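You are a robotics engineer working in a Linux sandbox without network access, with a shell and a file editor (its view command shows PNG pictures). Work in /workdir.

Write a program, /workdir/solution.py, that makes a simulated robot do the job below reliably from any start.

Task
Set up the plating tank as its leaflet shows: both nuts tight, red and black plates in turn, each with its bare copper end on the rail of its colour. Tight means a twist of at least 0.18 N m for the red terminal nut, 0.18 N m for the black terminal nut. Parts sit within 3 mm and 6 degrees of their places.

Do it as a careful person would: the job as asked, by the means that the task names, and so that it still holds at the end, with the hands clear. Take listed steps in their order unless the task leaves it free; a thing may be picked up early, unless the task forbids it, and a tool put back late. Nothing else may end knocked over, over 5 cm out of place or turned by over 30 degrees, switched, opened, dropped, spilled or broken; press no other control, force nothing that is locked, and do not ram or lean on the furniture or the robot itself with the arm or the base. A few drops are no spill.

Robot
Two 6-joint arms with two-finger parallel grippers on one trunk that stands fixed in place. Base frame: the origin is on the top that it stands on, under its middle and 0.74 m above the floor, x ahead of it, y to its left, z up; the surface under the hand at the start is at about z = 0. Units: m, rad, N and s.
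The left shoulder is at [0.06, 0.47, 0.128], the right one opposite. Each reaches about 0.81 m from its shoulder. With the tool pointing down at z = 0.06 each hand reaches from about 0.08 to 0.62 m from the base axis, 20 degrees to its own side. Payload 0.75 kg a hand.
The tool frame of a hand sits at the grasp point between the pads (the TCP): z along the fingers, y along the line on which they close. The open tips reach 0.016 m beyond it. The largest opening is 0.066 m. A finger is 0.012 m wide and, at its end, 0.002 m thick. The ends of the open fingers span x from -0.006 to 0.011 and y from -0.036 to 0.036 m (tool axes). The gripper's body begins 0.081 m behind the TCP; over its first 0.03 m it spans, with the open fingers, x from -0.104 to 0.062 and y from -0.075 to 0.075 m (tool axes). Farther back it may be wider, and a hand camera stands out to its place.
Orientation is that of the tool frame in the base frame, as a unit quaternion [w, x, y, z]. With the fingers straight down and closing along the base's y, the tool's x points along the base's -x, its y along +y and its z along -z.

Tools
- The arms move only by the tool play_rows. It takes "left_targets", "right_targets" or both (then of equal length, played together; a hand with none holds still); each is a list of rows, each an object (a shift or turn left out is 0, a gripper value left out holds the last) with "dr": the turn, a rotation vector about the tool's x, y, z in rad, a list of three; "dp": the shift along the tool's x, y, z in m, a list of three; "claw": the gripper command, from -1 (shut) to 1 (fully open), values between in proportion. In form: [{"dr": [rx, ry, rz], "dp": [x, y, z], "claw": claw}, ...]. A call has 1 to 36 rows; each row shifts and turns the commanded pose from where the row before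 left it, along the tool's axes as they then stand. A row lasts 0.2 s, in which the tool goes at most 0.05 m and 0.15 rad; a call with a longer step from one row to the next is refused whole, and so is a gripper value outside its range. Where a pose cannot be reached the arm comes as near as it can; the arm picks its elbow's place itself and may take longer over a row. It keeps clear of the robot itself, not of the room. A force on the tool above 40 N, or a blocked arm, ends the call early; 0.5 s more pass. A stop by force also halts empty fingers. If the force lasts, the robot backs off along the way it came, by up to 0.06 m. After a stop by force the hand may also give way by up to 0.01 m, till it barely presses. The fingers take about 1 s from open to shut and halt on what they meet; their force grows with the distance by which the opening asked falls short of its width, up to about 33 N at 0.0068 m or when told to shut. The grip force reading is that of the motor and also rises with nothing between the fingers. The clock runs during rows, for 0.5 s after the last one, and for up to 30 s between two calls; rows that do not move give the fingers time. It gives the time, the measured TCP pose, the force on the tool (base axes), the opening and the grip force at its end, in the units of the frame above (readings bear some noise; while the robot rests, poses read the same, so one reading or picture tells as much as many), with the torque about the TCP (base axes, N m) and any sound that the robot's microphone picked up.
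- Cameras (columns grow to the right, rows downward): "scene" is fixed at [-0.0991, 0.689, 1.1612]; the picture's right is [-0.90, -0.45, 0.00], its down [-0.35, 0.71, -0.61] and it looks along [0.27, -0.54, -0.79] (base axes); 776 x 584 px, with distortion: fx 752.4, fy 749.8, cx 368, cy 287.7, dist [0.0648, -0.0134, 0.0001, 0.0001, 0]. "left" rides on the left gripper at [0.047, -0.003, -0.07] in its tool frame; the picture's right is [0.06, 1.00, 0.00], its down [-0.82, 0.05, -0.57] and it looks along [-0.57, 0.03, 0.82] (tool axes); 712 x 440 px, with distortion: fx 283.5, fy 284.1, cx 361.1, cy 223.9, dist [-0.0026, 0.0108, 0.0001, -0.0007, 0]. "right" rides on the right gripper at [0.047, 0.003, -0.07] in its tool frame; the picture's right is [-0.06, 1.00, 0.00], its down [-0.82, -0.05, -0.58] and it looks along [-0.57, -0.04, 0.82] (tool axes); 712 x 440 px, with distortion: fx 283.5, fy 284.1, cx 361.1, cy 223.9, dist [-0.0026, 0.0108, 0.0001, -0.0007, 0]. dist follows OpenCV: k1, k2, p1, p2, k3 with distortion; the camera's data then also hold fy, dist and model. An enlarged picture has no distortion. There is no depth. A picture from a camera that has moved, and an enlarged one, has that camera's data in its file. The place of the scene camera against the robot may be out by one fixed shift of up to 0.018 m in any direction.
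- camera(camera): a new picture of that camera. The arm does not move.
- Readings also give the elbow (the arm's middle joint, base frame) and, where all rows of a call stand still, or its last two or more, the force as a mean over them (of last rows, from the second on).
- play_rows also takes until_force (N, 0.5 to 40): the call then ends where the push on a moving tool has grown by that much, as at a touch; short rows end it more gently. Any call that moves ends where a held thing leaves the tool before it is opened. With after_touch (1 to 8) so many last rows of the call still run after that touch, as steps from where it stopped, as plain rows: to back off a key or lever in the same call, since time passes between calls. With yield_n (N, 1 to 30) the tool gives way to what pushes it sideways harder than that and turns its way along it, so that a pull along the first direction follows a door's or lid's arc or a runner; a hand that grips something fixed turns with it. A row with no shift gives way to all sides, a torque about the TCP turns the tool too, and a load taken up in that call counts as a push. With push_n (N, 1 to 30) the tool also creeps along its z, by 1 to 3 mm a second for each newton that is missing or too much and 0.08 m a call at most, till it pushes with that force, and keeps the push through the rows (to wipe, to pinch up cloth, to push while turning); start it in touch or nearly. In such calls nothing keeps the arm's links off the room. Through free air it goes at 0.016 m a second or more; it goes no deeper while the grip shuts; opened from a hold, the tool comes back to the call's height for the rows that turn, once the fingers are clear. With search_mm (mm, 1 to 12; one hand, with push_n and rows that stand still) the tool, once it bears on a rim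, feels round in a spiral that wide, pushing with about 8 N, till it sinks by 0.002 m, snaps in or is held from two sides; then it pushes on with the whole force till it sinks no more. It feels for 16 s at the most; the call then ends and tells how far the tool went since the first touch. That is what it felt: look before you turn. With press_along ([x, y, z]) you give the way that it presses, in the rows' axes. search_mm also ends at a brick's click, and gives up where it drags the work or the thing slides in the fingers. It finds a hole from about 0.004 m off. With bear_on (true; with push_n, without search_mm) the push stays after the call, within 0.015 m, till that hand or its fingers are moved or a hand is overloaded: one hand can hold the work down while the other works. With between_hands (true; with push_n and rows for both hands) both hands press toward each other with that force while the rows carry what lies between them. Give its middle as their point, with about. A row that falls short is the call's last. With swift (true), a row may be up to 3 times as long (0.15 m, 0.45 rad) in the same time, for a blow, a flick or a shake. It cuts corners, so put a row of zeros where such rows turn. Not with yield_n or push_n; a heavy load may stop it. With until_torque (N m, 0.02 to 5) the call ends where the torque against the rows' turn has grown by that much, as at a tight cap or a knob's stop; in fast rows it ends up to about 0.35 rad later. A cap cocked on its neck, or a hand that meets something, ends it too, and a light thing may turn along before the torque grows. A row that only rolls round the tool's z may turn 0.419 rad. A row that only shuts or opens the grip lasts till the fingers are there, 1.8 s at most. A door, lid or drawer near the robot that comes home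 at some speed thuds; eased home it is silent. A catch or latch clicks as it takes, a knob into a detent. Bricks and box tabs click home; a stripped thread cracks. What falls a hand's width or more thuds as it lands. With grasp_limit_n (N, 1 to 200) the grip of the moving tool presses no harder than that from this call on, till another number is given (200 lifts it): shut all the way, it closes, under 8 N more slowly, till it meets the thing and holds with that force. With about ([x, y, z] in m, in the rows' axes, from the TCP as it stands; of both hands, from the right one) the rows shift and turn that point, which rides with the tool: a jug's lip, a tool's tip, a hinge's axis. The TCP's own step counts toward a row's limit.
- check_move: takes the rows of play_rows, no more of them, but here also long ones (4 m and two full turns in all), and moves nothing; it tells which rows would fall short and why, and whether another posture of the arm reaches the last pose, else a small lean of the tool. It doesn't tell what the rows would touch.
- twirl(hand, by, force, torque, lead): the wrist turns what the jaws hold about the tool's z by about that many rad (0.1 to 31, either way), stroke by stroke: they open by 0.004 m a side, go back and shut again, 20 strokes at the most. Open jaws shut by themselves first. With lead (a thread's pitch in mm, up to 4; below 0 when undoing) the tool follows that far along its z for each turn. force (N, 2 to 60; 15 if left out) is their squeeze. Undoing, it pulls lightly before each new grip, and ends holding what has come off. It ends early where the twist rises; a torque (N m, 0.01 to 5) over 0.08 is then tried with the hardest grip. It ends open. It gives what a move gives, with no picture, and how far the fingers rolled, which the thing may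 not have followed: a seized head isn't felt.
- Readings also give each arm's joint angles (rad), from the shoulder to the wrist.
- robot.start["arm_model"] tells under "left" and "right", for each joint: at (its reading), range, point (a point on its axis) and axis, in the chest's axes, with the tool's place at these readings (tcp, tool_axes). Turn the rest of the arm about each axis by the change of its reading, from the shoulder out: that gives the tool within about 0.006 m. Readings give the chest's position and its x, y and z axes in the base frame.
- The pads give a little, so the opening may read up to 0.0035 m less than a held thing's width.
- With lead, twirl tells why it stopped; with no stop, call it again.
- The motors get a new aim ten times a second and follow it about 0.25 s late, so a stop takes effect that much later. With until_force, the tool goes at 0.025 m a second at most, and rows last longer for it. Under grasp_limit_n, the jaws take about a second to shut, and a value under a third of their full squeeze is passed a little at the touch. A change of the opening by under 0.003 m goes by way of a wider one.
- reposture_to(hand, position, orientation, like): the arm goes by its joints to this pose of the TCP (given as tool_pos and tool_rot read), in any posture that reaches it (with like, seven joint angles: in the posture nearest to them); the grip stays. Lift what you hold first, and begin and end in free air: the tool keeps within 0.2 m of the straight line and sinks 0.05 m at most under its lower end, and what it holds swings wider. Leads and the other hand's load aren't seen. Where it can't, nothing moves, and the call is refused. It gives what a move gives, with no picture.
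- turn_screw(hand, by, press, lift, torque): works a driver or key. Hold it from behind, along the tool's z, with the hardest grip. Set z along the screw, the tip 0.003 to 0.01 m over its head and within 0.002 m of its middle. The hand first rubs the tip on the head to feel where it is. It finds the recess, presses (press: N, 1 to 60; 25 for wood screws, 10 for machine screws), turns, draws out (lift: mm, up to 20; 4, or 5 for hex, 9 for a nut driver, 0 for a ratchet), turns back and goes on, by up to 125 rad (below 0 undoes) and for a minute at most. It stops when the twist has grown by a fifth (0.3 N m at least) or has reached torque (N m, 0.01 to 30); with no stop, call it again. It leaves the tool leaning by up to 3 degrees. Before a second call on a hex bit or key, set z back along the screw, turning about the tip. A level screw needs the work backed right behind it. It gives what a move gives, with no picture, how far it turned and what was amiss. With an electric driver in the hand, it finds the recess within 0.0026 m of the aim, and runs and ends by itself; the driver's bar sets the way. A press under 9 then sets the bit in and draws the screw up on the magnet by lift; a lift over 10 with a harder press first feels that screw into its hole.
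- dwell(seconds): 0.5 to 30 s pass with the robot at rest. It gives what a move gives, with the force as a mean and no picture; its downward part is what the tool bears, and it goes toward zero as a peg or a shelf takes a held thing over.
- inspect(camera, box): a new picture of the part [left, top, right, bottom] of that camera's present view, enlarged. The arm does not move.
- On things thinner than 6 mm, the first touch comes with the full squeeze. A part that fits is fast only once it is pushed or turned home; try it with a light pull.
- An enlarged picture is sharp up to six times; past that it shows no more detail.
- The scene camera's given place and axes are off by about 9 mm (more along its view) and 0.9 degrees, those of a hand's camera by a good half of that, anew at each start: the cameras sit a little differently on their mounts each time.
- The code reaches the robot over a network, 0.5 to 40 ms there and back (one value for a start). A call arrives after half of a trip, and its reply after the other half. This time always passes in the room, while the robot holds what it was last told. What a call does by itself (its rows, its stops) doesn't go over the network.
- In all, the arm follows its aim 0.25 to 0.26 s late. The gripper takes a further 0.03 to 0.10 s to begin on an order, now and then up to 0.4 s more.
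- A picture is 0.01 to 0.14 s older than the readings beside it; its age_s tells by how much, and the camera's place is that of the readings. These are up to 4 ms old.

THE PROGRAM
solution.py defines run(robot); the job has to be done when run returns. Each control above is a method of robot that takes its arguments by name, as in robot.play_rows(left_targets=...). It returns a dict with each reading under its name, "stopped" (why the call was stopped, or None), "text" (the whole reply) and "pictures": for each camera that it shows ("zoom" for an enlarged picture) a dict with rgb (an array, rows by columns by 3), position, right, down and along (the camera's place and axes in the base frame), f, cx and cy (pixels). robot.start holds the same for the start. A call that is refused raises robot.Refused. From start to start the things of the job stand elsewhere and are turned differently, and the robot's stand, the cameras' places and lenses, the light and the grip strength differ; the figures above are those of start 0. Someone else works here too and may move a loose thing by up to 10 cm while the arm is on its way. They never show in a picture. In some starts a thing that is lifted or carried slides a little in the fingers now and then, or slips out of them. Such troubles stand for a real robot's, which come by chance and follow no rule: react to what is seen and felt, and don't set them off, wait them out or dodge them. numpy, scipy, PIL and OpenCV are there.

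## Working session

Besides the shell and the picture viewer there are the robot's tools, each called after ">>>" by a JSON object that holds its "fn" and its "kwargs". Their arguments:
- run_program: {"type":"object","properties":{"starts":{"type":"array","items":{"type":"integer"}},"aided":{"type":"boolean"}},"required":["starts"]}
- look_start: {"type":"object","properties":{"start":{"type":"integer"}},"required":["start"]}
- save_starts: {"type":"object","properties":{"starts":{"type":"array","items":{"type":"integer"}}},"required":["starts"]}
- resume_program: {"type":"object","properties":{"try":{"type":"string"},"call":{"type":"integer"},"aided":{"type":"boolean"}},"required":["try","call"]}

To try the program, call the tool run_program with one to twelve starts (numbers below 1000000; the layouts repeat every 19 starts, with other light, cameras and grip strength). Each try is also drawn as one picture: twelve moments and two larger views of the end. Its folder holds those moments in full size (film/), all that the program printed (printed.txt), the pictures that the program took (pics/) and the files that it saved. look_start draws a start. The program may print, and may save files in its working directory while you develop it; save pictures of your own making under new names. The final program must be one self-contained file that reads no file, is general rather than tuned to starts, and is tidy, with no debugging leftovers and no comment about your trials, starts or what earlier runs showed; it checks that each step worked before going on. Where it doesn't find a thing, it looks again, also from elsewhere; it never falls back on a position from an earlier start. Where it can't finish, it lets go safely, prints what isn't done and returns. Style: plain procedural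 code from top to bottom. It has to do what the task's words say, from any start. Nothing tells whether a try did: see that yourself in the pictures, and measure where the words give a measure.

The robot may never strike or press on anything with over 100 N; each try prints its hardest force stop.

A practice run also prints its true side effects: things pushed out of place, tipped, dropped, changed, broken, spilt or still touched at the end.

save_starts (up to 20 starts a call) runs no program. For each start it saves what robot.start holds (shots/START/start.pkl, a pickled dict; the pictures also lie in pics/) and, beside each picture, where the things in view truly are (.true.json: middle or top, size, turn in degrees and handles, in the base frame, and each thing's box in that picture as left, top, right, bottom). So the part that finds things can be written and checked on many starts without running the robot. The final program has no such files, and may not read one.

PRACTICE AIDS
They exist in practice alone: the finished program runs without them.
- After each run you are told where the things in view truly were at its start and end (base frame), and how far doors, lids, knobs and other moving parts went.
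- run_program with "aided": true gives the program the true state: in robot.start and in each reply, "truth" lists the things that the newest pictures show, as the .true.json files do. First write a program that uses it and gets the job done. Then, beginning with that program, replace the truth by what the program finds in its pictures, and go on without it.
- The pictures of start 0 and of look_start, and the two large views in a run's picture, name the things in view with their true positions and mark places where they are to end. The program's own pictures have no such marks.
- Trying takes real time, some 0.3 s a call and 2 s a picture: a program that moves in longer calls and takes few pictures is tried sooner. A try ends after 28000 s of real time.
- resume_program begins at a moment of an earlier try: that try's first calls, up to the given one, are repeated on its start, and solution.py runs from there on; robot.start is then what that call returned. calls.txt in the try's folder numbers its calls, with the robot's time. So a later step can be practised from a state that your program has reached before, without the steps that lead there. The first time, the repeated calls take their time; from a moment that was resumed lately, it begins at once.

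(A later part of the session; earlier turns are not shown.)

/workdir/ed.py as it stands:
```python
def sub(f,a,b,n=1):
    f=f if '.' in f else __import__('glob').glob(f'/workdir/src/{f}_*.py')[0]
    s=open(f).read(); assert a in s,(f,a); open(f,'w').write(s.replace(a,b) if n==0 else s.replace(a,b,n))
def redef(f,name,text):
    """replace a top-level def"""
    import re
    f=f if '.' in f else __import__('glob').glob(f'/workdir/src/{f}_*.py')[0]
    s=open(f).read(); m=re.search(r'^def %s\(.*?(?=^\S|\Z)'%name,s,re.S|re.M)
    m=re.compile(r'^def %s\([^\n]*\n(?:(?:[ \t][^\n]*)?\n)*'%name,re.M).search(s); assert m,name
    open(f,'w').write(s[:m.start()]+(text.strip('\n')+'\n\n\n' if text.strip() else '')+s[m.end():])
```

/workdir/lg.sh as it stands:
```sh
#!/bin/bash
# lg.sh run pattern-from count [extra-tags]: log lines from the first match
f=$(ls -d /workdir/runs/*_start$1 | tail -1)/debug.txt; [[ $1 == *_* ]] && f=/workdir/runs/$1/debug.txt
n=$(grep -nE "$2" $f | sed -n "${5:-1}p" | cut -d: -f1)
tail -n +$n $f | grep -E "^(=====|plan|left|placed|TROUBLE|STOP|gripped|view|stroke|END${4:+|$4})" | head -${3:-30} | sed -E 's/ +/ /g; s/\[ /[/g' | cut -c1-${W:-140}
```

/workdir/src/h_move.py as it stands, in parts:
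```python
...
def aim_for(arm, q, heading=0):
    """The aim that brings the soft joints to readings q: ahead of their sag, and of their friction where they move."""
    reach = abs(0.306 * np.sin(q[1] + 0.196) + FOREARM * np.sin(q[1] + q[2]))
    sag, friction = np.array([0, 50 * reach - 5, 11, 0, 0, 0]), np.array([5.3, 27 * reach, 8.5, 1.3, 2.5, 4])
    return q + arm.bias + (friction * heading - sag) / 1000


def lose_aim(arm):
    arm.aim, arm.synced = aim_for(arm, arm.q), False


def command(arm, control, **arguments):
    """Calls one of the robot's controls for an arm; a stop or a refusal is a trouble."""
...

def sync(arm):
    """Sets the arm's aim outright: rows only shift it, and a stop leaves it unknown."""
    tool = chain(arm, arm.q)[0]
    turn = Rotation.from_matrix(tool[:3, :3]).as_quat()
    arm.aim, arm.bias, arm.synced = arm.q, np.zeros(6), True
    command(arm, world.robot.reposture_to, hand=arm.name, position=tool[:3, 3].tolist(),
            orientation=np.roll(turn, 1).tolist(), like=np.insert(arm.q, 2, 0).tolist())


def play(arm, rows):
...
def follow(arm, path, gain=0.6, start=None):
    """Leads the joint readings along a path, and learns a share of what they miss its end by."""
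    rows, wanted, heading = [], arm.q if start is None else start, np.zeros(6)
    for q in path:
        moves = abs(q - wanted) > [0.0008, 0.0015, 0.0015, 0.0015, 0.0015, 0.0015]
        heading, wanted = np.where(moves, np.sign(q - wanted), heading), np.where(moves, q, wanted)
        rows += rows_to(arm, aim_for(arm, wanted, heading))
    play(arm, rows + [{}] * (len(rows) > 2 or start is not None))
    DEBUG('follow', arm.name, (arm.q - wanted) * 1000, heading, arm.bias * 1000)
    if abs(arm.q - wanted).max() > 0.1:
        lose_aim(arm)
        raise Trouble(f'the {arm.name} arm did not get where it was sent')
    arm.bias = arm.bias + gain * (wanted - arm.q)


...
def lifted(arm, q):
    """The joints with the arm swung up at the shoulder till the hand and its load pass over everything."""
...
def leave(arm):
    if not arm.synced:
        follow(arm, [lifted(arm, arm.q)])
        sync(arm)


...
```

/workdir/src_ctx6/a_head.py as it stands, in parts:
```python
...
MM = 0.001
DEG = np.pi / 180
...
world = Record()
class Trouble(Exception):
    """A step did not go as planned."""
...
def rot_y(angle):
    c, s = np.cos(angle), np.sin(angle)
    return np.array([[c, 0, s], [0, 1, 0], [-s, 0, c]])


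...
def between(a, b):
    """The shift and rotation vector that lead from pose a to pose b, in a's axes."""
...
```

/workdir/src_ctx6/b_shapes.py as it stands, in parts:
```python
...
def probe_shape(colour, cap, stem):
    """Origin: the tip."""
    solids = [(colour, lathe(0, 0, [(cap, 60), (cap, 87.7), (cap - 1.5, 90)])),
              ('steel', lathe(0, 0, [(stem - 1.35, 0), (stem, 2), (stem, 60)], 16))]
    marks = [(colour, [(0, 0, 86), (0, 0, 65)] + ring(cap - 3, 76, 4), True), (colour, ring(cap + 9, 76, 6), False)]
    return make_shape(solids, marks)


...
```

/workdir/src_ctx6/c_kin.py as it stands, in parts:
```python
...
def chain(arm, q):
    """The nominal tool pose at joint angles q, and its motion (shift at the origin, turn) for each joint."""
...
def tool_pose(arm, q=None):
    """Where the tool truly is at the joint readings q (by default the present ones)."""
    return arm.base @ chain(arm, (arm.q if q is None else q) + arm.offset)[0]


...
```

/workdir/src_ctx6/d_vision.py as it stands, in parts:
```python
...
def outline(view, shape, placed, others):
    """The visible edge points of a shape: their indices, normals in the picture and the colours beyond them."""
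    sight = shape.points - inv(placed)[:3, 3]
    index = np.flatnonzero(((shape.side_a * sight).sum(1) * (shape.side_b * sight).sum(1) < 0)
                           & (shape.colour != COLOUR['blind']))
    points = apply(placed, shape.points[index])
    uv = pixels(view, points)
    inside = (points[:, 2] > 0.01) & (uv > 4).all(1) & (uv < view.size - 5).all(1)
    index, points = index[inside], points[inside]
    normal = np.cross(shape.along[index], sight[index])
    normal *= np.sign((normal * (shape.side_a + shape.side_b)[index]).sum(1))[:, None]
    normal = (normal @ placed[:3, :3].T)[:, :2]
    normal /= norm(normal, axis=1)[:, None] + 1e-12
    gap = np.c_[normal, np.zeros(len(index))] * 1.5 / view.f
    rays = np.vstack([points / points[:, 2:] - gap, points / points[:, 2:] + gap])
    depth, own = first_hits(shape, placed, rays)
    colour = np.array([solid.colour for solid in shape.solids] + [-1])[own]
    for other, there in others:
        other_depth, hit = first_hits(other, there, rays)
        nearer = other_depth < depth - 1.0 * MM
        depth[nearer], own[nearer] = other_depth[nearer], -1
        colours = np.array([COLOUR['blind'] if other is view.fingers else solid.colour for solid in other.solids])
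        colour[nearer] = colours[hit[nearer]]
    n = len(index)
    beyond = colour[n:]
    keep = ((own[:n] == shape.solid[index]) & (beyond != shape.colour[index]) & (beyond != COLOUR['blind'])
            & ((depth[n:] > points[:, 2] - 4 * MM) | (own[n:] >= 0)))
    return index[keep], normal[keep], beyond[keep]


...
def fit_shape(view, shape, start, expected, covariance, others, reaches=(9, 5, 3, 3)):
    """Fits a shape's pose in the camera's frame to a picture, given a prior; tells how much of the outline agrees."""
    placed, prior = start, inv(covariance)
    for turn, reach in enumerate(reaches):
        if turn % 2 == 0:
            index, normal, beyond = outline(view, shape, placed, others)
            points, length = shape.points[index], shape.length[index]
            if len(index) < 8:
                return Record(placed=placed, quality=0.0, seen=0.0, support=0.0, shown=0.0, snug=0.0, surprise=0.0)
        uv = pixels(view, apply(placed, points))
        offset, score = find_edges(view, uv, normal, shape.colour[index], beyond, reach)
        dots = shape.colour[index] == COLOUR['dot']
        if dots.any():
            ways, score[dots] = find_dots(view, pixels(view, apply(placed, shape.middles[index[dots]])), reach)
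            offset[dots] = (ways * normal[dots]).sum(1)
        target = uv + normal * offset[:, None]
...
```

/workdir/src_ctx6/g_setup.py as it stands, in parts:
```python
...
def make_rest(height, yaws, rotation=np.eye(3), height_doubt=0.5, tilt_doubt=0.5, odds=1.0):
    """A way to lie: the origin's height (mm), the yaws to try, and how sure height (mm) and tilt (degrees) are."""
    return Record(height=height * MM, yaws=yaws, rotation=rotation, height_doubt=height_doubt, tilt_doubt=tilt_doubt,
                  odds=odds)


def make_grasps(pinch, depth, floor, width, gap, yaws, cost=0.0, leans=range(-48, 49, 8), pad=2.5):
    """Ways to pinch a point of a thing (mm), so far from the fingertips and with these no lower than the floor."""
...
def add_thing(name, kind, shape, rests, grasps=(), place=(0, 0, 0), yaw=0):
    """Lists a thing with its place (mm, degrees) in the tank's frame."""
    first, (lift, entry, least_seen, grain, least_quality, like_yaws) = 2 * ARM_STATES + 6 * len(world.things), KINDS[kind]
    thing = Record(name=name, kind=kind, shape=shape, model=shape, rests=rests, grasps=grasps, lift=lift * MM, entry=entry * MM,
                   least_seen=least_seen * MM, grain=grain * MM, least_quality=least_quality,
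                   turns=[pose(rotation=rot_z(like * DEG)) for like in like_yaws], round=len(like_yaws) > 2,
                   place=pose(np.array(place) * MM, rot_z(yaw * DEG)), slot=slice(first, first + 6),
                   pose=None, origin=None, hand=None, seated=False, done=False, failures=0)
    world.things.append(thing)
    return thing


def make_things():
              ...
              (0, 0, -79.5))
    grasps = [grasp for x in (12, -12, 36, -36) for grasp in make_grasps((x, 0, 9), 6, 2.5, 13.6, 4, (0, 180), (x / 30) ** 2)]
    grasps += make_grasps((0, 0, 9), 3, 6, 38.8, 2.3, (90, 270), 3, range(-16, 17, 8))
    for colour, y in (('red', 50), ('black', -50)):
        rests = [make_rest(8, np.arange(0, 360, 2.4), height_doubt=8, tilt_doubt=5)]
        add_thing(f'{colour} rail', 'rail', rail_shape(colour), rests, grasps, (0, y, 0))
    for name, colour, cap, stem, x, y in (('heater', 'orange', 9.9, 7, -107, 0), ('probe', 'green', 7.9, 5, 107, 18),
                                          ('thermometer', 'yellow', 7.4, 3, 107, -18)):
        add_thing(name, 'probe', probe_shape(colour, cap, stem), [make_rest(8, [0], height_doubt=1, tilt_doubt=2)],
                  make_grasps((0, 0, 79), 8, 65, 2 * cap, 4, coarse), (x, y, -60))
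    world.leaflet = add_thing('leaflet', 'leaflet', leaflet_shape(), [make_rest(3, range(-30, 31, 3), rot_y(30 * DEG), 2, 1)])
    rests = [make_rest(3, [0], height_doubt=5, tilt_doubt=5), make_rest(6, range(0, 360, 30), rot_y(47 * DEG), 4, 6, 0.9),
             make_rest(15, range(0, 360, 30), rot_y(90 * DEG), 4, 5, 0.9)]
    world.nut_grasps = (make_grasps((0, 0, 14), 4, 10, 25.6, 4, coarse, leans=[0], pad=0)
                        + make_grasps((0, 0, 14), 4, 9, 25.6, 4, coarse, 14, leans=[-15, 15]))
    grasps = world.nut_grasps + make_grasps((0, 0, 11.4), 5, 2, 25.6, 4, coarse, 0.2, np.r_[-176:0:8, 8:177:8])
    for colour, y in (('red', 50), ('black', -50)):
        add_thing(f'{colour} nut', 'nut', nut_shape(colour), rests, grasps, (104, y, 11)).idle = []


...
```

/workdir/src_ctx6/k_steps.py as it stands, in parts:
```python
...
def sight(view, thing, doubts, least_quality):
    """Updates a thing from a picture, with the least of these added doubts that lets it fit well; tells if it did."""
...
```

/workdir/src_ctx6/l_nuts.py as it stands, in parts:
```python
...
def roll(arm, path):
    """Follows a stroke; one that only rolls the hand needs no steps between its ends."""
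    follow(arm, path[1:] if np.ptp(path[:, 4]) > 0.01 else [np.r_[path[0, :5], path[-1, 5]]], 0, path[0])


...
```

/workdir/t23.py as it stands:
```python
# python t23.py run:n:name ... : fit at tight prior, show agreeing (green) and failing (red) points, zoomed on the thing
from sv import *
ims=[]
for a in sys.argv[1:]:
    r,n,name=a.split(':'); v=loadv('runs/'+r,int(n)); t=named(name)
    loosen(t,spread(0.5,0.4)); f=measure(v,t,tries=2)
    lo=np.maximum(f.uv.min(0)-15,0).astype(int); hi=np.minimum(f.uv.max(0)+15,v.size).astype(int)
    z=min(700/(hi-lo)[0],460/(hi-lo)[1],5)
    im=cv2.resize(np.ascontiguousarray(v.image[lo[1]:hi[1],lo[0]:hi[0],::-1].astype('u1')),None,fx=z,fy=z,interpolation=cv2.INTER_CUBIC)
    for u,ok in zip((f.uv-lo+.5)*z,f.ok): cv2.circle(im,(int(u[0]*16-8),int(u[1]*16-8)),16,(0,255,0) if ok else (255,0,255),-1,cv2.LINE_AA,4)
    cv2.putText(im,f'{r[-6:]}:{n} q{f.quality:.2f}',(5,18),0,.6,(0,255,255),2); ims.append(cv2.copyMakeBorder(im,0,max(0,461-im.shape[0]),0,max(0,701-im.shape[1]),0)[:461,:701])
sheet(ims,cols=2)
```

```bash
cd /workdir; ./lg.sh 116 '===== black nut' 400 'lower|follow|line_up|settle' | awk '/line_up/{c++} c>=1' | sed -n '1,62p' | cut -c1-130
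```

```text
line_up black nut 10.0 0.77
follow left [0.1 -3.2 2.3 -0.3 -1.9 -3.6] [0. 1. 1. -1. -1. 1.] [2.9 -4.5 -1.6 -1.2 6.8 4.2]
lower 14.4 [0.1 0.2 0.9]
follow left [0.2 2.9 4. -5. 4. 6.3] [0. 1. 0. 0. -1. 1.] [2.8 -2.9 -2.7 -1. 7.8 5.9]
lower 10.8 [0.2 2.1 -2.3]
follow left [-0.3 -0.7 -0.8 8.9 -2.6 -2.8] [0. 1. 0. 1. -1. -1.] [2.8 -4.3 -4.7 1.5 5.8 2.8]
lower 7.2 [-0.9 -1.2 0.8]
follow left [1.6 -7. -4.1 1.5 1.2 -3. ] [0. 1. 1. -1. -1. 1.] [2.9 -4. -4.3 -3. 7.1 4.2]
lower 3.6 [-0.4 -2.2 4.4]
follow left [1.4 -13.4 -4.4 -0.8 -2.7 -2.2] [-1. 1. 1. -1. -1. 1.] [2.1 -0.5 -2.2 -3.7 6.5 5.6]
lower 0.0 [0.1 -3.7 7.6]
left black nut -0.36 [1.3 -4. -0.1 -17.9 -10.4 -5. ]
follow left [0.6 -0.9 0. -0.9 4.8 5.6] [0. -1. -1. 1. 1. -1.] [2.9 -4.5 -1.6 -1.2 6.8 4.2]
view 59 left call 291 [161.9 17.7 69.1]
follow left [1.5 -5.2 8.7 -1.7 -5.5 5.2] [1. -1. -1. 1. 1. -1.] [2.5 -3.9 -1.6 -0.7 4. 0.8]
===== black nut call 292 t 519.2 cpu 49.15
plan black nut right -15 180 14.37 direct
follow left [-3.5 -1.9 0.3 2.7 6.2 -9. ] [-1. -1. -1. 1. 1. 1.] [1.6 -0.8 -6.8 0.3 7.3 -2.3]
follow right [2. -2.1 -0.6 6.3 -3.3 -1.6] [1. 1. -1. -1. -1. 1.] [-6.9 -2.5 2.3 2. -4.5 -0.8]
view 60 right call 297 [162.4 13.1 169.4]
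follow right [-8.6 -0.9 -0.2 3.2 -4.7 -7.7] [-1. 1. 1. -1. -1. 1.] [-8.1 -1.3 2.7 -1.7 -2.5 0.1]
follow right [-3.1 1. -0.4 1.3 1.5 -0.7] [1. 0. 0. -1. 1. 1.] [-3. -0.8 2.8 -3.6 0.3 4.7]
settle 1 1.44
view 61 right call 300 [166.2 11. 69.4]
follow right [2.2 1.4 -5. -0.7 4.6 5.9] [1. 1. 1. -1. -1. 1.] [-1.1 -1.4 3.1 -4.4 -0.6 5.2]
settle 0 1.31
view 62 right call 302 [163.9 12.4 40.4]
follow right [-2.5 0.1 1.2 2.1 3.3 -5.2] [-1. 0. 0. 0. 1. -1.] [-2.4 -2.2 6.1 -3.9 -3.4 1.6]
follow right [0.1 0.3 -1.4 2. -1.8 1.8] [1. 0. 0. -1. -1. 1.] [-0.9 -2.3 5.4 -5.2 -5.3 4.7]
settle 2 0.86
follow right [1.2 -3.8 11.1 -5.4 -12. 2. ] [0. 1. 1. -1. -1. 0.] [-1. -2.4 6.3 -6.4 -4.3 3.6]
lower 9.8 [-0.1 -0.6 -1. ]
follow right [-3.3 0.4 -0.9 3.3 1.1 -1.6] [-1. 1. -1. 1. 1. 1.] [-1.6 -0.6 0.7 -3.7 1.7 2.6]
lower 6.53 [1. -0.3 -0.1]
follow right [-3. -4. 11. -3.1 -8.3 0.7] [1. 1. 1. -1. -1. 1.] [0.1 -0.8 1.2 -5.3 1.2 3.4]
lower 3.27 [1.6 -1.8 -1. ]
follow right [1. 1.6 -2.3 -1.7 4.1 -1.1] [1. 1. -1. 1. 0. 1.] [1.6 1.3 -1.7 -3.8 3.7 3.1]
lower 0.0 [-0.1 -0.1 -0.1]
gripped black nut 24.4 25.6 [0.4 0.3 -0.1 1. -0. -2.6] 33.1
follow right [-0.1 7.6 -11.5 3.2 2.3 1.8] [0. -1. -1. 1. 1. -1.] [1. 0.4 -0.6 -2.9 1.7 3.6]
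follow right [2.2 -3.4 1.3 -0.4 1.8 -2.2] [1. -1. -1. 1. 1. -1.] [1.1 -4.1 6.3 -4.8 0.3 2.6]
view 63 right call 313 [163.6 13.9 178.2]
follow right [0.2 10.1 -23.3 -6.5 8.6 1.4] [-1. 1. -1. 1. 1. -1.] [-0.2 -2.1 5.5 -4.6 -0.8 3.9]
view 64 right call 316 [450.3 -63. 159.9]
follow right [1.4 4.6 -0.7 -7.6 0.3 3.4] [1. -1. 1. 1. -1. -1.] [-0.3 -8.1 19.5 -0.7 -6. 3. ]
settle 1 1.19
view 65 right call 318 [448.7 -62.9 156.8]
follow right [0.6 8.1 -16.9 2.2 17.2 1.3] [-1. -1. 1. -1. -1. -1.] [-1.2 -10.9 19.9 3.9 -6.1 1. ]
follow right [-0.7 -3.3 5.3 2.1 -3.9 0. ] [0. -1. 1. -1. -1. 0.] [-1.5 -15.7 30.1 2.6 -16.4 0.2]
settle 1 0.49
view 66 right call 321 [447.5 -62.3 140.6]
line_up black nut 8.0 0.81
follow right [0.4 -7.3 12.9 2.3 -7.5 -0.5] [0. -1. 1. -1. -1. -1.] [-1.1 -13.7 26.9 1.3 -14.1 0.2]
lower 9.0 [-1. 0.4 0.4]
follow right [-1. 2.2 -12. -0.2 10.5 3.1] [-1. 1. 1. -1. -1. -1.] [-1.3 -10.1 20.4 0.2 -10.3 0.4]
lower 6.0 [0.3 -0.7 2.3]
follow right [-1. -10.8 2.6 -0.7 -0.2 2.6] [1. -1. 1. 0. -1. -1.] [-0.8 -11.2 26.4 0.3 -15.5 -1.1]
lower 3.0 [0.2 -0.7 5.3]
follow right [-1.5 -16. 3.1 0.5 -0.4 -2.1] [1. 1. 1. 0. -1. -1.] [-0.3 -5.8 25.1 0.6 -15.4 -2.4]
lower 0.0 [0.2 -0.8 8.1]
left black nut 4.06 [-0.5 0. 4.2 -18.2 -0.1 -2.4]
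follow right [-0.3 -3.2 29.1 0.3 -16.1 -6.4] [0. 1. -1. 1. 1. 1.] [-1.1 -13.7 26.9 1.3 -14.1 0.2]
```

```bash
cd /workdir; ./lg.sh 116 'plan black nut right -15' 400 'lower|follow|line_up|settle|slid' | awk '/^left/{c++} c>=1' | grep -vE "^(view|settle)" | sed -n '2,64p' | cut -c1-125
```

```text
follow right [-0.3 -3.2 29.1 0.3 -16.1 -6.4] [0. 1. -1. 1. 1. 1.] [-1.1 -13.7 26.9 1.3 -14.1 0.2]
follow right [-1.2 3. -16.3 1.1 11.1 2.8] [1. 1. -1. 0. 1. 1.] [-1. -11.8 9.4 1.1 -4.4 4.1]
follow right [1.3 3. -26.6 -1.5 17.7 2.8] [1. -1. 1. 0. -1. -1.] [-0.3 -13.6 19.2 0.5 -11.1 2.4]
follow right [1. 3.6 -9.8 -2.1 -0. 2.8] [-1. -1. 1. 0. -1. -1.] [-1. -15.4 35.1 1.3 -21.7 0.7]
follow right [-0.1 3. -0.6 1.2 -3.3 0.8] [-1. -1. 1. 1. 0. -1.] [-1.6 -17.6 41. 2.6 -21.7 -0.9]
follow right [-0.1 2.9 -0.1 -0. -1.4 0. ] [0. -1. 0. 0. 1. 0.] [-1.6 -19.3 41.3 1.9 -19.7 -1.4]
slid [-0.2 0.1 -1. 1.4 -10.1 -0.3]
line_up black nut 8.0 1.17
follow right [0.1 -1.3 5.2 0. -5.3 0. ] [0. -1. 1. 0. -1. 0.] [-1.5 -21.1 41.4 1.9 -18.9 -1.4]
slid [-0. 0.1 -1. 1. -10.6 -0.3]
line_up black nut 8.0 0.79
follow right [0. -0. -6.4 1.7 10.5 3.9] [1. -1. 1. -1. -1. -1.] [-1.6 -20.3 38.3 1.9 -15.7 -1.4]
lower 9.0 [-1. -0.6 2. ]
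follow right [-1.3 -6.6 2.7 -0.2 -0. 2.3] [0. -1. 1. -1. -1. -1.] [-1.6 -20.3 41.5 1.1 -21. -3.3]
lower 6.0 [0.2 -0.8 2.9]
follow right [-1.5 -10.9 1.5 -0.1 1.1 -1.3] [1. 1. 1. 0. -1. -1.] [-1. -17. 40.2 1.2 -21. -4.5]
lower 3.0 [0.2 -0.9 5.7]
follow right [-1.8 -24.3 17.2 -0. -11.5 -2.1] [1. 1. 1. 0. -1. -1.] [-0.2 -12.3 39.4 1.2 -21.5 -3.8]
lower 0.0 [0.2 -0.9 8.5]
left black nut 4.45 [-0.7 0. 4.7 -19.1 0.1 -2.5]
follow right [1.2 -4.2 17. -1.6 -3.1 -3.6] [0. 1. -1. 0. 1. 1.] [-1.6 -20.3 38.3 1.9 -15.7 -1.4]
follow right [0.3 -16.8 10.2 1.7 1.5 5.5] [0. -1. 1. 1. -1. -1.] [-2.3 -17.8 28.1 2.9 -13.8 0.8]
follow right [-0.3 -4.5 8.9 -1. -9.7 -1.5] [-1. 1. -1. -1. 0. -1.] [-2.5 -7.7 22. 1.8 -14.7 -2.5]
slid [0.4 0. -1. 0.9 -11.3 -0.2]
line_up black nut 8.0 3.08
follow right [-1.6 -2.5 12.3 1.9 -13.2 0.5] [-1. -1. 1. 0. -1. 1.] [-2.3 -4.9 16.6 2.5 -8.9 -1.5]
follow right [4.3 4.3 -9. -3.3 10.5 0. ] [1. 1. -1. -1. 1. 0.] [-1.3 -3.4 9.2 1.3 -1. -1.8]
follow right [-0.8 4.6 -20. 2.2 16.6 0. ] [-1. -1. 1. 1. -1. 0.] [-3.9 -6. 14.6 3.3 -7.3 -1.8]
follow right [0. 3.9 -0.3 0.3 -1.6 0. ] [0. -1. 1. -1. -1. 0.] [-3.4 -8.8 26.6 2. -17.2 -1.8]
slid [0.7 0. -0.8 0.7 -9.9 -0.1]
line_up black nut 8.0 1.26
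follow right [-0.3 -3.5 2.2 0.3 -2.6 1.3] [1. -1. -1. 0. 1. 1.] [-3.4 -11.1 26.8 1.8 -16.3 -1.8]
slid [0.8 0. -0.8 0.4 -8.3 -0. ]
line_up black nut 8.0 0.84
follow right [-1.9 -6. 8.7 0.4 -9.7 -5.9] [0. 0. 1. 1. -1. -1.] [-3.3 -9.1 25.5 1.7 -14.7 -2.6]
lower 9.0 [1.1 -0.3 0.3]
follow right [-2.6 -7.6 3.8 1.8 -5.9 -2.7] [1. 1. 1. 0. -1. 1.] [-2.3 -6.1 21.2 1.5 -9.9 0.3]
lower 6.0 [1.1 -0.3 3.2]
follow right [-2.9 -10.2 -1.3 3.5 -1.2 0. ] [1. 1. 1. -1. -1. 0.] [-1. -2.3 19.3 0.6 -6.9 1.7]
lower 3.0 [1. -0.4 6.2]
left black nut 5.22 [-1.4 0.2 5.4 -15.5 -2.5 -4.6]
follow right [-0.3 -5.4 18.9 -2.2 -12. -9.5] [0. 1. -1. 0. 1. 1.] [-3.3 -9.1 25.5 1.7 -14.7 -2.6]
follow right [-2.9 1.9 -5.1 2.6 2.1 2.8] [1. -1. 1. 1. -1. -1.] [-3.1 -5.8 14.1 3. -7.5 3.1]
follow right [-0.8 1. -4.1 3.5 7.6 2.8] [1. -1. 1. -1. -1. -1.] [-1.4 -7. 17.2 1.4 -8.8 1.4]
follow right [-1.5 -1. 7.6 -0.2 -5.4 0.8] [1. 0. 1. -1. -1. -1.] [-0.9 -7.6 19.7 -0.7 -13.4 -0.2]
follow right [-1.2 -0.2 8. -0.3 -5.3 0. ] [1. 0. -1. 0. 1. 0.] [-0. -7. 15.1 -0.6 -10.2 -0.7]
follow right [1.3 -1.2 -15. 0.2 9.4 0. ] [1. 0. -1. 0. 1. 0.] [0.7 -6.8 10.3 -0.4 -7. -0.7]
follow right [2.4 0.6 -8.6 -1.3 5.3 0. ] [-1. 0. 1. 0. -1. 0.] [-0.1 -6.1 19.4 -0.5 -12.6 -0.7]
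follow right [0.5 0.7 4.2 -1.7 -3.2 0. ] [-1. 0. 1. 1. -1. 0.] [-1.5 -6.5 24.5 0.3 -15.8 -0.7]
slid [1.4 0.1 -0.1 -0.9 50.5 1.8]
line_up black nut 8.0 1.72
follow right [1.4 11.2 -13.3 -9.2 12.7 6.6] [-1. 1. -1. 1. 1. -1.] [-1.8 -6.9 22. 1.3 -13.8 -0.7]
follow right [-2. 0.8 7.8 -0.3 -1.9 -2.4] [-1. -1. 1. 1. -1. -1.] [-2.6 -13.7 30. 6.8 -21.5 -4.7]
follow right [-1.9 -0.3 7.8 1. -3.7 -2.4] [1. 0. -1. 0. 1. 1.] [-1.4 -14.1 25.3 7. -20.3 -3.2]
follow right [1. -1.2 -4.7 -0.1 -0.5 2.6] [1. 0. -1. 0. 1. 1.] [-0.3 -14. 20.7 6.4 -18.1 -1.8]
follow right [2.3 0.4 4.3 1.8 -1.4 -0.4] [-1. 0. 1. 0. 0. -1.] [-0.8 -13.2 23.5 6.5 -17.9 -3.4]
follow right [-2.5 0. -7.7 2.4 -7.8 0. ] [-1. 0. -1. -1. 1. 0.] [-2.2 -13.5 20.9 5.4 -17. -3.1]
follow right [-1.9 -0.1 9.3 -2.4 -5.7 -4. ] [1. 0. 1. -1. 1. 0.] [-0.7 -13.5 25.5 4. -12.3 -3.1]
slid [1.5 0.1 -0.2 -3.4 55.8 2.9]
line_up black nut 8.0 2.43
follow right [4.9 -0.5 -17.5 0.9 11. 4. ] [1. 0. -1. 1. 0. 0.] [0.4 -13.4 19.9 5.4 -8.9 -0.7]
follow right [2.4 -0.4 4.9 3.5 -2.7 -3.1] [-1. 0. 1. 0. -1. -1.] [-2.5 -13.1 30.4 4.9 -15.5 -3.1]
follow right [-1.7 -0.5 -9.1 2. 8.7 3.9] [-1. 0. -1. -1. 1. 1.] [-4. -12.9 27.5 2.8 -13.9 -1.3]
```

```bash
cd /workdir; export OMP_NUM_THREADS=1; for s in 114 115 116 117 118 119 120 121 122 123 124 125; do echo -n "$s: "; grep -B12 -E "^(stroke|TROUBLE the .* nut is not)" runs/022_start$s/debug.txt | grep -E "^sight (red|black) nut 0" | awk '{printf "%s%s ", substr($2,1,1), $5}'; echo; done; python t23.py "022_start122:49:red nut" "022_start122:47:red nut" "022_start122:43:red nut" "022_start121:50:black nut"
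```

```text
114: b0.87 b0.84 b0.91 b0.91 b0.9 b0.87 b0.84 b0.8 b0.84 b0.83 b0.84 b0.86 r0.88 r0.94 r0.94 r0.87 r0.91 r0.91 r0.94 r0.9 
115: r0.8 r0.8 r0.83 r0.7 r0.7 r0.67 r0.71 r0.8 b0.86 b0.83 b0.83 b0.9 b0.76 b0.83 b0.87 b0.8 
116: r1.0 r0.0 
117: b0.85 b0.81 b0.81 b0.84 b0.8 b0.89 b0.81 b0.67 r0.49 r0.46 r0.42 r0.49 r0.56 r0.38 r0.81 r0.85 r0.81 r0.81 r0.77 
118: r0.76 r0.71 r0.75 r0.74 r0.64 r0.61 r0.67 r0.64 r0.67 b0.96 b0.94 b0.93 b0.93 b0.93 b0.79 b0.86 b0.83 
119: b0.76 b0.93 b0.84 b0.84 b0.9 b0.87 b0.82 b0.9 r0.77 r0.78 r0.82 r0.81 r0.81 r0.66 r0.78 r0.74 r0.85 r0.7 r0.74 r0.6 r0.81 r0.78 r0.84 r0.63 r0.85 r0.7 r0.85 r0.64 r0.85 r0.6 r0.66 r0.81 r0.7 r0.6 r0.69 r0.77 r0.81 r0.77 r0.73 r0.74 r0.77 r0.6 r0.77 r0.63 r0.7 r0.67 r0.84 r0.76 r0.76 r0.72 r0.84 r0.84 r0.8 
120: b0.0 r0.67 r0.79 r0.83 r0.73 r0.83 r0.9 r0.79 r0.86 r0.93 r0.79 r0.84 r0.76 r0.79 r0.86 r0.76 r0.76 r0.8 r0.79 r0.7 r0.77 r0.8 r0.83 r0.73 r0.66 r0.7 r0.76 r0.73 r0.67 r0.8 r0.76 r0.87 r0.8 r0.9 b0.97 b0.83 b0.97 b0.93 b0.93 b0.9 b0.93 b0.93 b0.86 b0.86 b0.83 
121: b0.86 b0.86 b0.83 b0.76 b0.8 b0.86 b0.9 b0.9 r0.77 r0.78 r0.74 r0.76 r0.77 r0.7 r0.76 r0.74 
122: r0.7 r0.62 r0.7 r0.7 r0.53 r0.6 r0.56 r0.51 r0.63 r0.64 
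123: b0.87 b0.7 b0.7 b0.83 b0.69 b0.83 b0.76 b0.79 r0.74 r0.77 r0.77 r0.77 r0.77 r0.77 r0.77 r0.83 
124: b0.83 b0.82 b0.76 b0.72 b0.83 b0.81 b0.9 b0.9 b0.86 b0.86 r0.84 r0.77 r0.77 r0.91 r0.84 r0.81 r0.81 r0.77 r0.74 
125: b0.93 b0.9 b0.84 b0.97 b0.97 b0.93 b0.97 b0.94 r0.89 r0.0 r0.83 r0.83 r0.9 r0.83 r0.86 r0.79 r0.8 r0.83 
```

View /workdir/v/a.png

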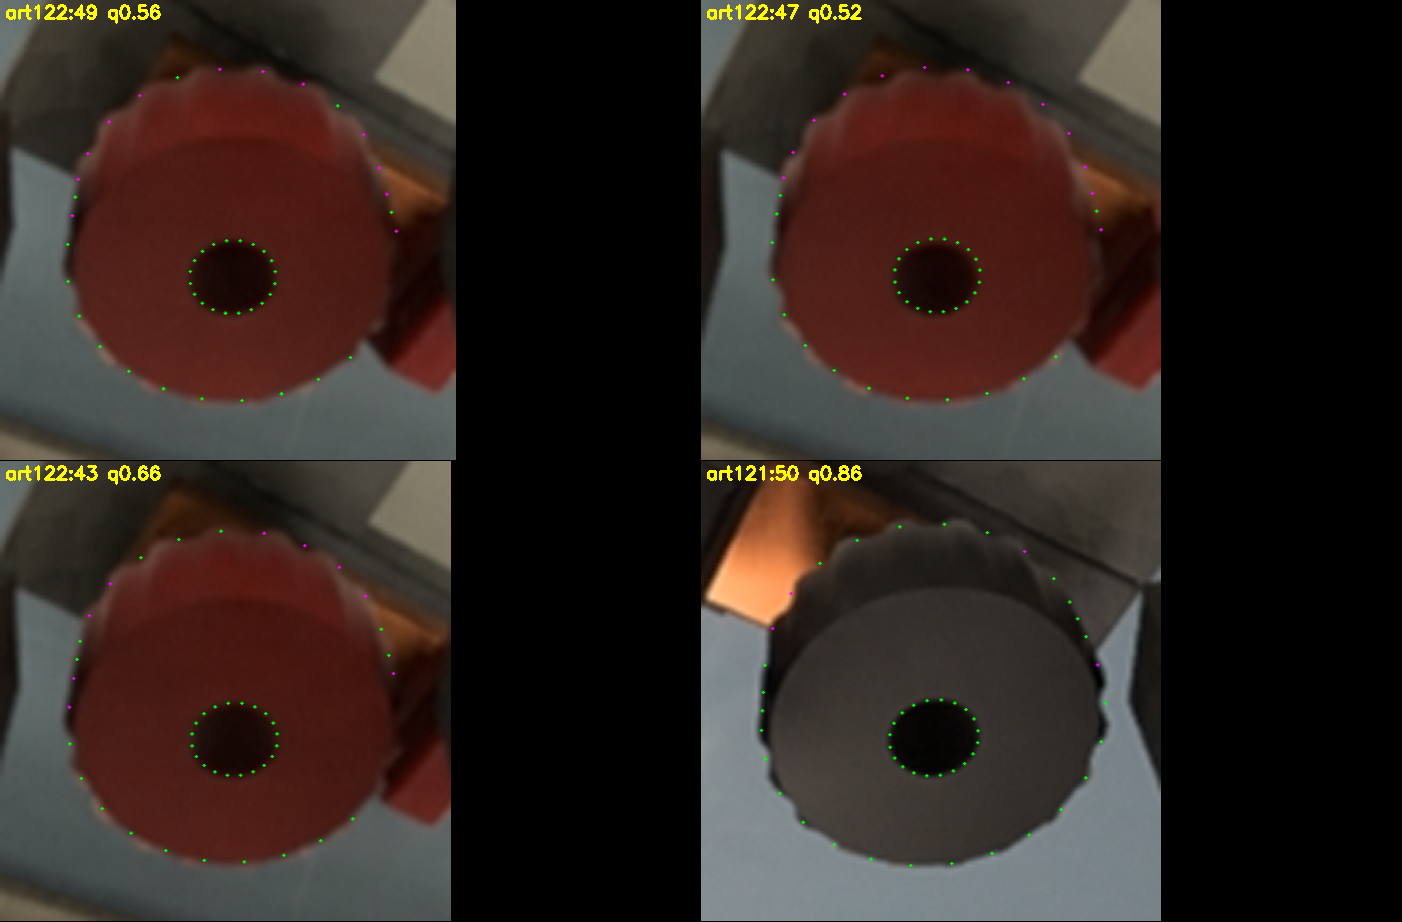

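```bash
cd /workdir; for s in 116 120 125; do echo "-- $s"; grep -B40 -E "^TROUBLE the .* nut is not" runs/022_start$s/debug.txt | grep -E "^(plan|left|stroke|gripped|view|TROUBLE|=====)" | tail -5 | sed -E 's/ +/ /g' | cut -c1-120; done; for s in 114 115 117 118 119 120 121 123 124 125; do echo -n "$s: "; grep -E "^(stroke|placed .* nut)" runs/022_start$s/debug.txt | awk '/^stroke/{n++; t=$4; h=$5} /^placed/{printf "%s n=%d turned=%s h=%s | ", $2,n,t,h; n=0}'; echo; done; cat runs/022_start1{15,17,18,20,21,23,25}/printed.txt | sort | uniq -c
```

```text
-- 116
===== red nut call 214 t 338.1 cpu 35.07
plan red nut left 15 195 14.53 direct
view 40 left call 218 [473.5 337.9 162.7]
view 41 left call 221 [473.8 338.3 77.1]
TROUBLE the red nut is not where it was
-- 120
view 33 left call 176 [261.6 -84.6 164.4]
===== black nut call 177 t 308.7 cpu 44.68
plan black nut left 0 0 1.33 direct
view 34 left call 180 [514.8 371.8 169.1]
TROUBLE the black nut is not where it was
-- 125
===== red nut call 334 t 526.4 cpu 42.67
plan red nut left 88 0 15.0 [435. 465. 4.9]
view 49 left call 340 [461.9 281.9 168.1]
view 50 left call 342 [459.6 285.4 76.8]
TROUBLE the red nut is not where it was
114: black n=12 turned=38.9 h=-5.41 | red n=8 turned=38.9 h=-5.14 | 
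115: red n=8 turned=39.18 h=-5.64 | black n=8 turned=38.9 h=-5.83 | 
117: black n=8 turned=39.11 h=-4.42 | red n=10 turned=6.47 h=-5.02 | 
118: red n=9 turned=38.76 h=-5.76 | black n=8 turned=38.9 h=-4.98 | 
119: black n=8 turned=39.74 h=-5.22 | red n=45 turned=40.54 h=-5.01 | 
120: red n=33 turned=42.19 h=-5.8 | black n=11 turned=35.35 h=-5.43 | 
121: black n=8 turned=38.9 h=-5.44 | red n=8 turned=38.62 h=-3.66 | 
123: black n=8 turned=38.62 h=-5.67 | red n=8 turned=38.76 h=-5.71 | 
124: black n=10 turned=1.5 h=-4.66 | red n=9 turned=39.04 h=-3.52 | 
125: black n=8 turned=38.69 h=-5.21 | red n=8 turned=39.39 h=-4.77 | 
      2 The black plate 2 is not to be seen.
      1 The red nut is not to be seen.
      1 The red plate 3 is not to be seen.
      7 The tank is set up.
      4 Trouble: a pose is out of the left arm's reach.
      1 Trouble: a pose is out of the right arm's reach.
      1 Trouble: the black nut is not where it was.
      1 Trouble: the black plate 2 has slid in the fingers.
      1 Trouble: the black plate 2 is not where it was.
      1 Trouble: the black plate 3 has slid in the fingers.
      1 Trouble: the black rail has slid in the fingers.
      1 Trouble: the black rail is 1 mm and 11 degrees off its place.
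      2 Trouble: the left arm did not get where it was sent.
      2 Trouble: the red nut is not where it was.
      1 Trouble: the red plate 3 has slid in the fingers.
      1 Trouble: the right arm did not get where it was sent.
      1 Trouble: the right arm was stopped (stopped in row 10 (right hand): the held thing left the tool; the commanded pose is now the measured one).
      1 Trouble: the right arm was stopped (stopped in row 11 (right hand): the held thing left the tool; the commanded pose is now the measured one).
      3 Trouble: the right arm was stopped (stopped in row 9 (right hand): the held thing left the tool; the commanded pose is now the measured one).
      1 Trouble: the tank is not where it was.
      1 Trouble: the thermometer is 4 mm and 2 degrees off its place.
```

```bash
cd /workdir; for s in 114 115 116 117 118 119 120 121 122 123 124 125; do grep -E "^(plan|gripped|TROUBLE.*(left the tool|slid|slipped|not where)|left)" runs/022_start$s/debug.txt | awk -v s=$s '/^plan/{p=$0; n=""} /^gripped/{n="after grip"} /^left/{n="after lowering"} /^TROUBLE/{print s, substr(p,6,44), "|", n, "|", substr($0,9,70)}'; done | sed -E 's/ +/ /g; s/the (right|left) arm was stopped \(stopped//' | cut -c1-140
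```

```text
114 red nut left 0 285 0.97 [120. 105. 0.] | after grip | the red nut has slid in the fingers
114 heater left 24 285 4.18 direct | after lowering | the heater has slid in the fingers
114 heater left 24 285 4.36 direct | | the heater has slid in the fingers
114 heater left 24 285 2.63 direct | after lowering | the heater has slid in the fingers
114 heater left 24 285 3.57 direct | | the heater has slid in the fingers
114 heater left 24 285 2.52 direct | after lowering | the heater has slid in the fingers
115 black plate 1 right 0 90 2.45 direct | after lowering |  in row 9 (right hand): the held thi
116 red nut left 15 195 14.53 direct | | the red nut is not where it was
116 black nut right -15 180 14.37 direct | after lowering | the black nut has slid in the fingers
116 black nut right -15 180 0.06 direct | | the black nut has slid in the fingers
117 red nut left 0 150 2.41 direct | after grip | the red nut is not where it was
117 red plate 1 right 0 180 0.01 direct | after lowering |  in row 9 (right hand): the held thi
117 red plate 1 right 0 180 0.25 direct | after lowering |  in row 10 (right hand): the held th
117 black plate 2 right -8 90 3.03 direct | after grip | the black plate 2 has slid in the fingers
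118 black plate 2 left -48 90 8.48 direct | | the black plate 2 is not where it was
119 red plate 2 left -24 90 1.55 direct | after grip | the tank is not where it was
119 red plate 2 left -24 90 0.0 direct | | the tank is not where it was
119 black plate 2 right -32 180 6.64 direct | after grip | the tank is not where it was
119 black plate 2 right -32 180 4.95 direct | | the tank is not where it was
119 black plate 2 right -32 180 4.95 direct | | the black plate 2 has slid in the fingers
120 black nut left 0 0 1.33 direct | | the black nut is not where it was
120 black nut left 0 180 0.62 direct | after lowering | the tank is not where it was
120 red plate 3 right 0 180 0.04 direct | after lowering |  in row 11 (right hand): the held th
121 black rail right 8 270 5.19 direct | after grip | the black rail has slid in the fingers
122 red nut left 0 105 0.0 direct | after grip | the red nut is not where it was
123 red plate 3 right -40 0 2.78 direct | after lowering | the red plate 3 has slid in the fingers
124 black nut left 0 345 0.0 direct | after lowering |  in row 3 (left hand): the held thing
124 heater left 32 195 8.12 direct | after grip | the heater has slid in the fingers
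124 heater left 32 195 23.02 direct | after lowering | the heater is not where it was
125 red nut left 88 0 15.0 [435. 465. 4.9] | | the red nut is not where it was
125 black plate 3 right -8 90 1.17 direct | after grip | the black plate 3 has slid in the fingers
125 black plate 2 right -16 90 1.92 direct | after lowering |  in row 9 (right hand): the held thi
```

```bash
cd /workdir; for s in 115 117 120 125; do echo "-- $s"; grep -m1 -B45 -E "^TROUBLE.*left the tool" runs/022_start$s/debug.txt | grep -E "^(plan|left|gripped|view|STOP|line_up|follow right)" | tail -7 | sed -E 's/ +/ /g' | cut -c1-150; done; grep -m1 -A8 "^STOP" runs/022_start115/debug.txt | cut -c1-200
```

```text
-- 115
left_tool_rot: [0.144, -0.001, 0.99, 0.004]
left_wrist_force: [0.7, 0.9, -0.6]
left_torque: [-0.01, 0.03, -0.01]
left_gripper_width: 0.0344
left_finger_force: 0.1
left_joint angles: [-0.005, -0.319, 0.0, 1.415, -0.005, 1.758, -0.005]
left_elbow: [0.0
-- 117
left_tool_rot: [0.147, -0.005, 0.989, 0.0]
left_wrist_force: [-0.2, 0.5, -0.2]
left_torque: [0.0, 0.01, 0.0]
left_gripper_width: 0.066
left_finger_force: 0.1
left_joint angles: [-0.007, -0.319, 0.0, 1.421, 0.0, 1.745, 0.002]
left_elbow: [0.023, 0.467,
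-- 120
left_tool_rot: [0.144, -0.004, 0.99, 0.001]
left_wrist_force: [-0.1, -0.4, 0.2]
left_torque: [-0.02, 0.02, -0.01]
left_gripper_width: 0.0659
left_finger_force: 0.0
left_joint angles: [-0.021, -0.314, 0.0, 1.401, 0.003, 1.768, -0.012]
left_elbow: [0.0
-- 125
left_tool_rot: [0.144, -0.003, 0.99, 0.0]
left_wrist_force: [0.7, -0.7, -0.4]
left_torque: [0.0, 0.03, 0.03]
left_gripper_width: 0.0345
left_finger_force: 0.1
left_joint angles: [-0.012, -0.314, 0.0, 1.414, 0.003, 1.754, -0.005]
left_elbow: [0.0217, 
STOP play_rows 837 t: 1176.1
left_tool_pos: [0.3457, 0.4723, 0.3772]
left_tool_rot: [0.144, -0.001, 0.99, 0.004]
left_wrist_force: [0.7, 0.9, -0.6]
left_torque: [-0.01, 0.03, -0.01]
left_gripper_width: 0.0344
left_finger_force: 0.1
left_joint angles: [-0.005, -0.319, 0.0, 1.415, -0.005, 1.758, -0.005]
left_elbow: [0.0
```

```bash
cd /workdir; for s in 115 117 120 125; do echo "-- $s"; grep -vE "^left_|^right_" runs/022_start$s/debug.txt | grep -m1 -B25 -E "^TROUBLE.*left the tool" | grep -E "^(plan|left|gripped|view|STOP|line_up|follow right)" | tail -4 | sed -E 's/ +/ /g' | cut -c1-120; done; echo; grep -vE "^left_|^right_" runs/022_start124/debug.txt | grep -m1 -B45 -E "^TROUBLE.*left the tool" | grep -E "^(plan|left|gripped|view|STOP|turn|stroke)" | tail -8 | sed -E 's/ +/ /g' | cut -c1-120;  sed -n 832,838p runs/022_start115/calls.txt | cut -c1-200
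```

```text
-- 115
follow right [ 0.9 -0.8 -1.5 0.2 3.2 0.1] [-1. 0. 1. 0. -1. -1.] [ -6.6 11.6 -11.8 0.8 3.4 -16.8]
follow right [-0.2 -3.6 4.7 0.7 -6.1 -2. ] [-1. 1. 1. 0. -1. 0.] [ -7.1 12.1 -11. 0.7 1.8 -16.9]
gripped black plate 1 31.3 31.6 [ 0.4 -0.8 0.8 1.5 4.4 -1.2] 32.2
STOP play_rows 837 t: 1176.1
-- 117
follow right [ 0.3 -1.1 -0.5 0.3 2.7 0. ] [ 0. 1. 1. 0. -1. 0.] [16. 0.4 13.6 3.5 -9.1 28.9]
follow right [ 0.3 -2. 0.4 2.2 2.2 -5. ] [ 0. 1. 1. 0. -1. 0.] [ 15.8 1. 13.9 3.3 -10.4 28.9]
gripped red plate 1 7.1 7.9 [ 1. -0.5 -0.3 0.6 3.7 -6.8] 32.9
STOP play_rows 805 t: 1229.9
-- 120
follow right [-0.4 -1.3 -0.5 -0.2 2.4 0. ] [ 0. 1. 1. 0. -1. 0.] [ 1.5 -6.2 6.8 1.9 -4.2 0.5]
follow right [ 1.5 -0.9 2.3 -1.3 -0.6 0. ] [ 1. 1. 1. 0. -1. 0.] [ 1.7 -5.6 7. 2. -5.4 0.5]
gripped red plate 3 7.4 7.9 [ 1.4 -0.2 0.7 1.7 2.7 -4.3] 26.3
STOP play_rows 1081 t: 1678.4
-- 125
follow right [ 3.3 1.9 -1.2 0.4 2.2 3.5] [ 1. 1. 1. 0. -1. -1.] [-1.7 2.1 -4.5 -4.3 6. -1.9]
follow right [-4.4 -0.8 0.4 1.5 -3.7 -4. ] [-1. 1. 1. -1. -1. 0.] [-3.3 1.1 -3.8 -4.5 4.8 -3.7]
gripped black plate 2 31.4 31.6 [ 0.1 1.1 0.2 -1.5 3.7 2.6] 28.1
STOP play_rows 979 t: 1462.2

turn 65 230.0 90.0 1.78 24.1 [101.8 -50.3 32.5]
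turn 66 260.0 120.0 1.73 24.1 [101.9 -50.3 32.5]
view 55 left call 377 [177.8 -45. 129.9]
stroke black nut 38.54 -4.8 [104. -50. 6.2] []
gripped black nut 24.3 25.6 [ 0.3 0.1 0.5 -4.1 -1.2 1.5] 23.2
turn 10 0.0 -140.0 5.63 22.6 [109.7 -50.2 31.6]
turn 20 100.0 -40.0 9.61 10.7 [117.8 -54.6 31.9]
STOP play_rows 382 t: 614.5
832 1170.6 s play_rows
833 1171.3 s play_rows
834 1172.0 s play_rows
835 1172.8 s play_rows
836 1173.9 s play_rows
837 1176.1 s play_rows
838 1177.4 s play_rows
```

```bash
cd /workdir; export OMP_NUM_THREADS=1; python - <<'E'
from ed import *
# 2: foreshortening
sub('d','''    """The visible edge points of a shape: their indices, normals in the picture and the colours beyond them."""''',
 '''    """The visible edge points of a shape: indices, normals in the picture, lengths as seen and the colours beyond."""''')
sub('d','''    normal = np.cross(shape.along[index], sight[index])
''','''    normal = np.cross(shape.along[index], sight[index])
    length = shape.length[index] * norm(normal, axis=1) / norm(sight[index], axis=1)
''')
sub('d','return index[keep], normal[keep], beyond[keep]','return index[keep], normal[keep], length[keep], beyond[keep]')
sub('d','''            index, normal, beyond = outline(view, shape, placed, others)
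            points, length = shape.points[index], shape.length[index]
''','''            index, normal, length, beyond = outline(view, shape, placed, others)
            points = shape.points[index]
''')
# 1: probes
sub('g','''        add_thing(name, 'probe', probe_shape(colour, cap, stem), [make_rest(8, [0], height_doubt=1, tilt_doubt=2)],
                  make_grasps((0, 0, 79), 8, 65, 2 * cap, 4, coarse), (x, y, -60))
''','''        rests = [make_rest(8, [0], height_doubt=1, tilt_doubt=2), make_rest(stem + 2, fine, rot_y(87 * DEG), 5, 6, 0.8)]
        # Leaning toward the camera's side, the hand would look along the stem and not see it.
        grasps = (make_grasps((0, 0, 79), 8, 65, 2 * cap, 4, coarse, 0, range(-48, 9, 8))
                  + make_grasps((0, 0, 79), 8, 65, 2 * cap, 4, coarse, 8, range(16, 49, 8))
                  + make_grasps((0, 0, 76), 3, 65, 2 * cap, 4, coarse, 6, (-56, -48, -40)))
        add_thing(name, 'probe', probe_shape(colour, cap, stem), rests, grasps, (x, y, -60))
''')
sub('g','''(104, y, 11)).idle = []''','''(104, y, 11))''')
sub('g','''pose=None, origin=None, hand=None, seated=False, done=False, failures=0)''','''pose=None, origin=None, hand=None, seated=False, done=False, failures=0, idle=[], turned=0)''')
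# 6: sync, follow, leave
redef('h','sync','''def sync(arm):
    """Sets the arm's aim outright: rows only shift it, and a stop leaves it unknown."""
    arm.bias = np.zeros(6)
    arm.aim, arm.synced = aim_for(arm, arm.q), True
    tool = chain(arm, arm.aim)[0]
    turn = Rotation.from_matrix(tool[:3, :3]).as_quat()
    command(arm, world.robot.reposture_to, hand=arm.name, position=tool[:3, 3].tolist(),
            orientation=np.roll(turn, 1).tolist(), like=np.insert(arm.aim, 2, 0).tolist())
''')
sub('h','''    if abs(arm.q - wanted).max() > 0.1:
        lose_aim(arm)
        raise Trouble(f'the {arm.name} arm did not get where it was sent')
    arm.bias = arm.bias + gain * (wanted - arm.q)
''','''    miss = between(tool_pose(arm, wanted), tool_pose(arm))
    if norm(miss[:3]) > 30 * MM or norm(miss[3:5]) > 0.1 or abs(miss[5]) > 0.5:
        lose_aim(arm)
        raise Trouble(f'the {arm.name} arm did not get where it was sent')
    step = gain * (wanted - arm.q)
    arm.bias = arm.bias + step / max(abs(step).max() / 0.02, 1)
''')
sub('h','''    if not arm.synced:
        follow(arm, [lifted(arm, arm.q)])''','''    if not arm.synced or abs(arm.bias).max() > 0.02:
        follow(arm, [lifted(arm, arm.q)])''')
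E
grep -n "def redef" -A12 ed.py; grep -h "^follow" runs/022_start1{14,15,17,18,19,20,21,22,23,25}/debug.txt | sed -E 's/.*\[([^]]*)\]$/\1/' | awk '{m=0; for(i=1;i<=6;i++){a=$i<0?-$i:$i; if(a>m)m=a}; print m}' | sort -n | awk '{a[NR]=$1} END{print NR, a[int(NR*0.5)], a[int(NR*0.8)], a[int(NR*0.9)], a[int(NR*0.97)], a[NR]}'; grep -B3 "did not get where" runs/022_start1*/debug.txt | grep -E "follow|TROU" | cut -c10-190 | sed -E 's/ +/ /g'
```

```text
4:def redef(f,name,text):
5-    """replace a top-level def"""
6-    import re
7-    f=f if '.' in f else __import__('glob').glob(f'/workdir/src/{f}_*.py')[0]
8-    s=open(f).read(); m=re.search(r'^def %s\(.*?(?=^\S|\Z)'%name,s,re.S|re.M)
9-    m=re.compile(r'^def %s\([^\n]*\n(?:(?:[ \t][^\n]*)?\n)*'%name,re.M).search(s); assert m,name
10-    open(f,'w').write(s[:m.start()]+(text.strip('\n')+'\n\n\n' if text.strip() else '')+s[m.end():])
8947 11.7 21.1 25.7 37 102.8
start116/debug.txt-TROUBLE a pose is out of the right arm's reach
start116/debug.txt-follow right [ 0.4 27.8 -62.7 5.3 21. 16.8] [ 0. 1. -1. 1. 1. 1.] [ -2.3 -39.1 81.7 -1.5 -41. -21.2]
start116/debug.txt-follow right [ -2.1 -55.2 112.5 6.3 -55.6 -42. ] [ 1. -1. 1. -1. -1. 1.] [ -2.5 -55.8 119.3 -4.6 -53.6 -31.3]
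start116/debug.txt:TROUBLE the right arm did not get where it was sent
start120/debug.txt-follow left [ 11.5 -85.9 171.4 7.9 -74.4 79.3] [ 1. 1. -1. -1. 1. 1.] [ -2.3 22.7 -48.1 4.3 23.7 16.2]
start120/debug.txt:TROUBLE the left arm did not get where it was sent
start125/debug.txt-follow left [ -5.7 59.6 -108.6 0.1 47.5 -12.2] [ 1. 1. -1. -1. -1. -1.] [ -3.1 -8. 20.7 3.7 -11.3 -2.5]
start125/debug.txt:TROUBLE the left arm did not get where it was sent
start125/debug.txt-follow right [ 2.2 59.5 -121.5 5.6 62.3 15. ] [ 1. 1. -1. -1. 1. 1.] [ -6.5 -20.3 19.4 1.3 -8.2 14.3]
start125/debug.txt:TROUBLE the right arm did not get where it was sent
```

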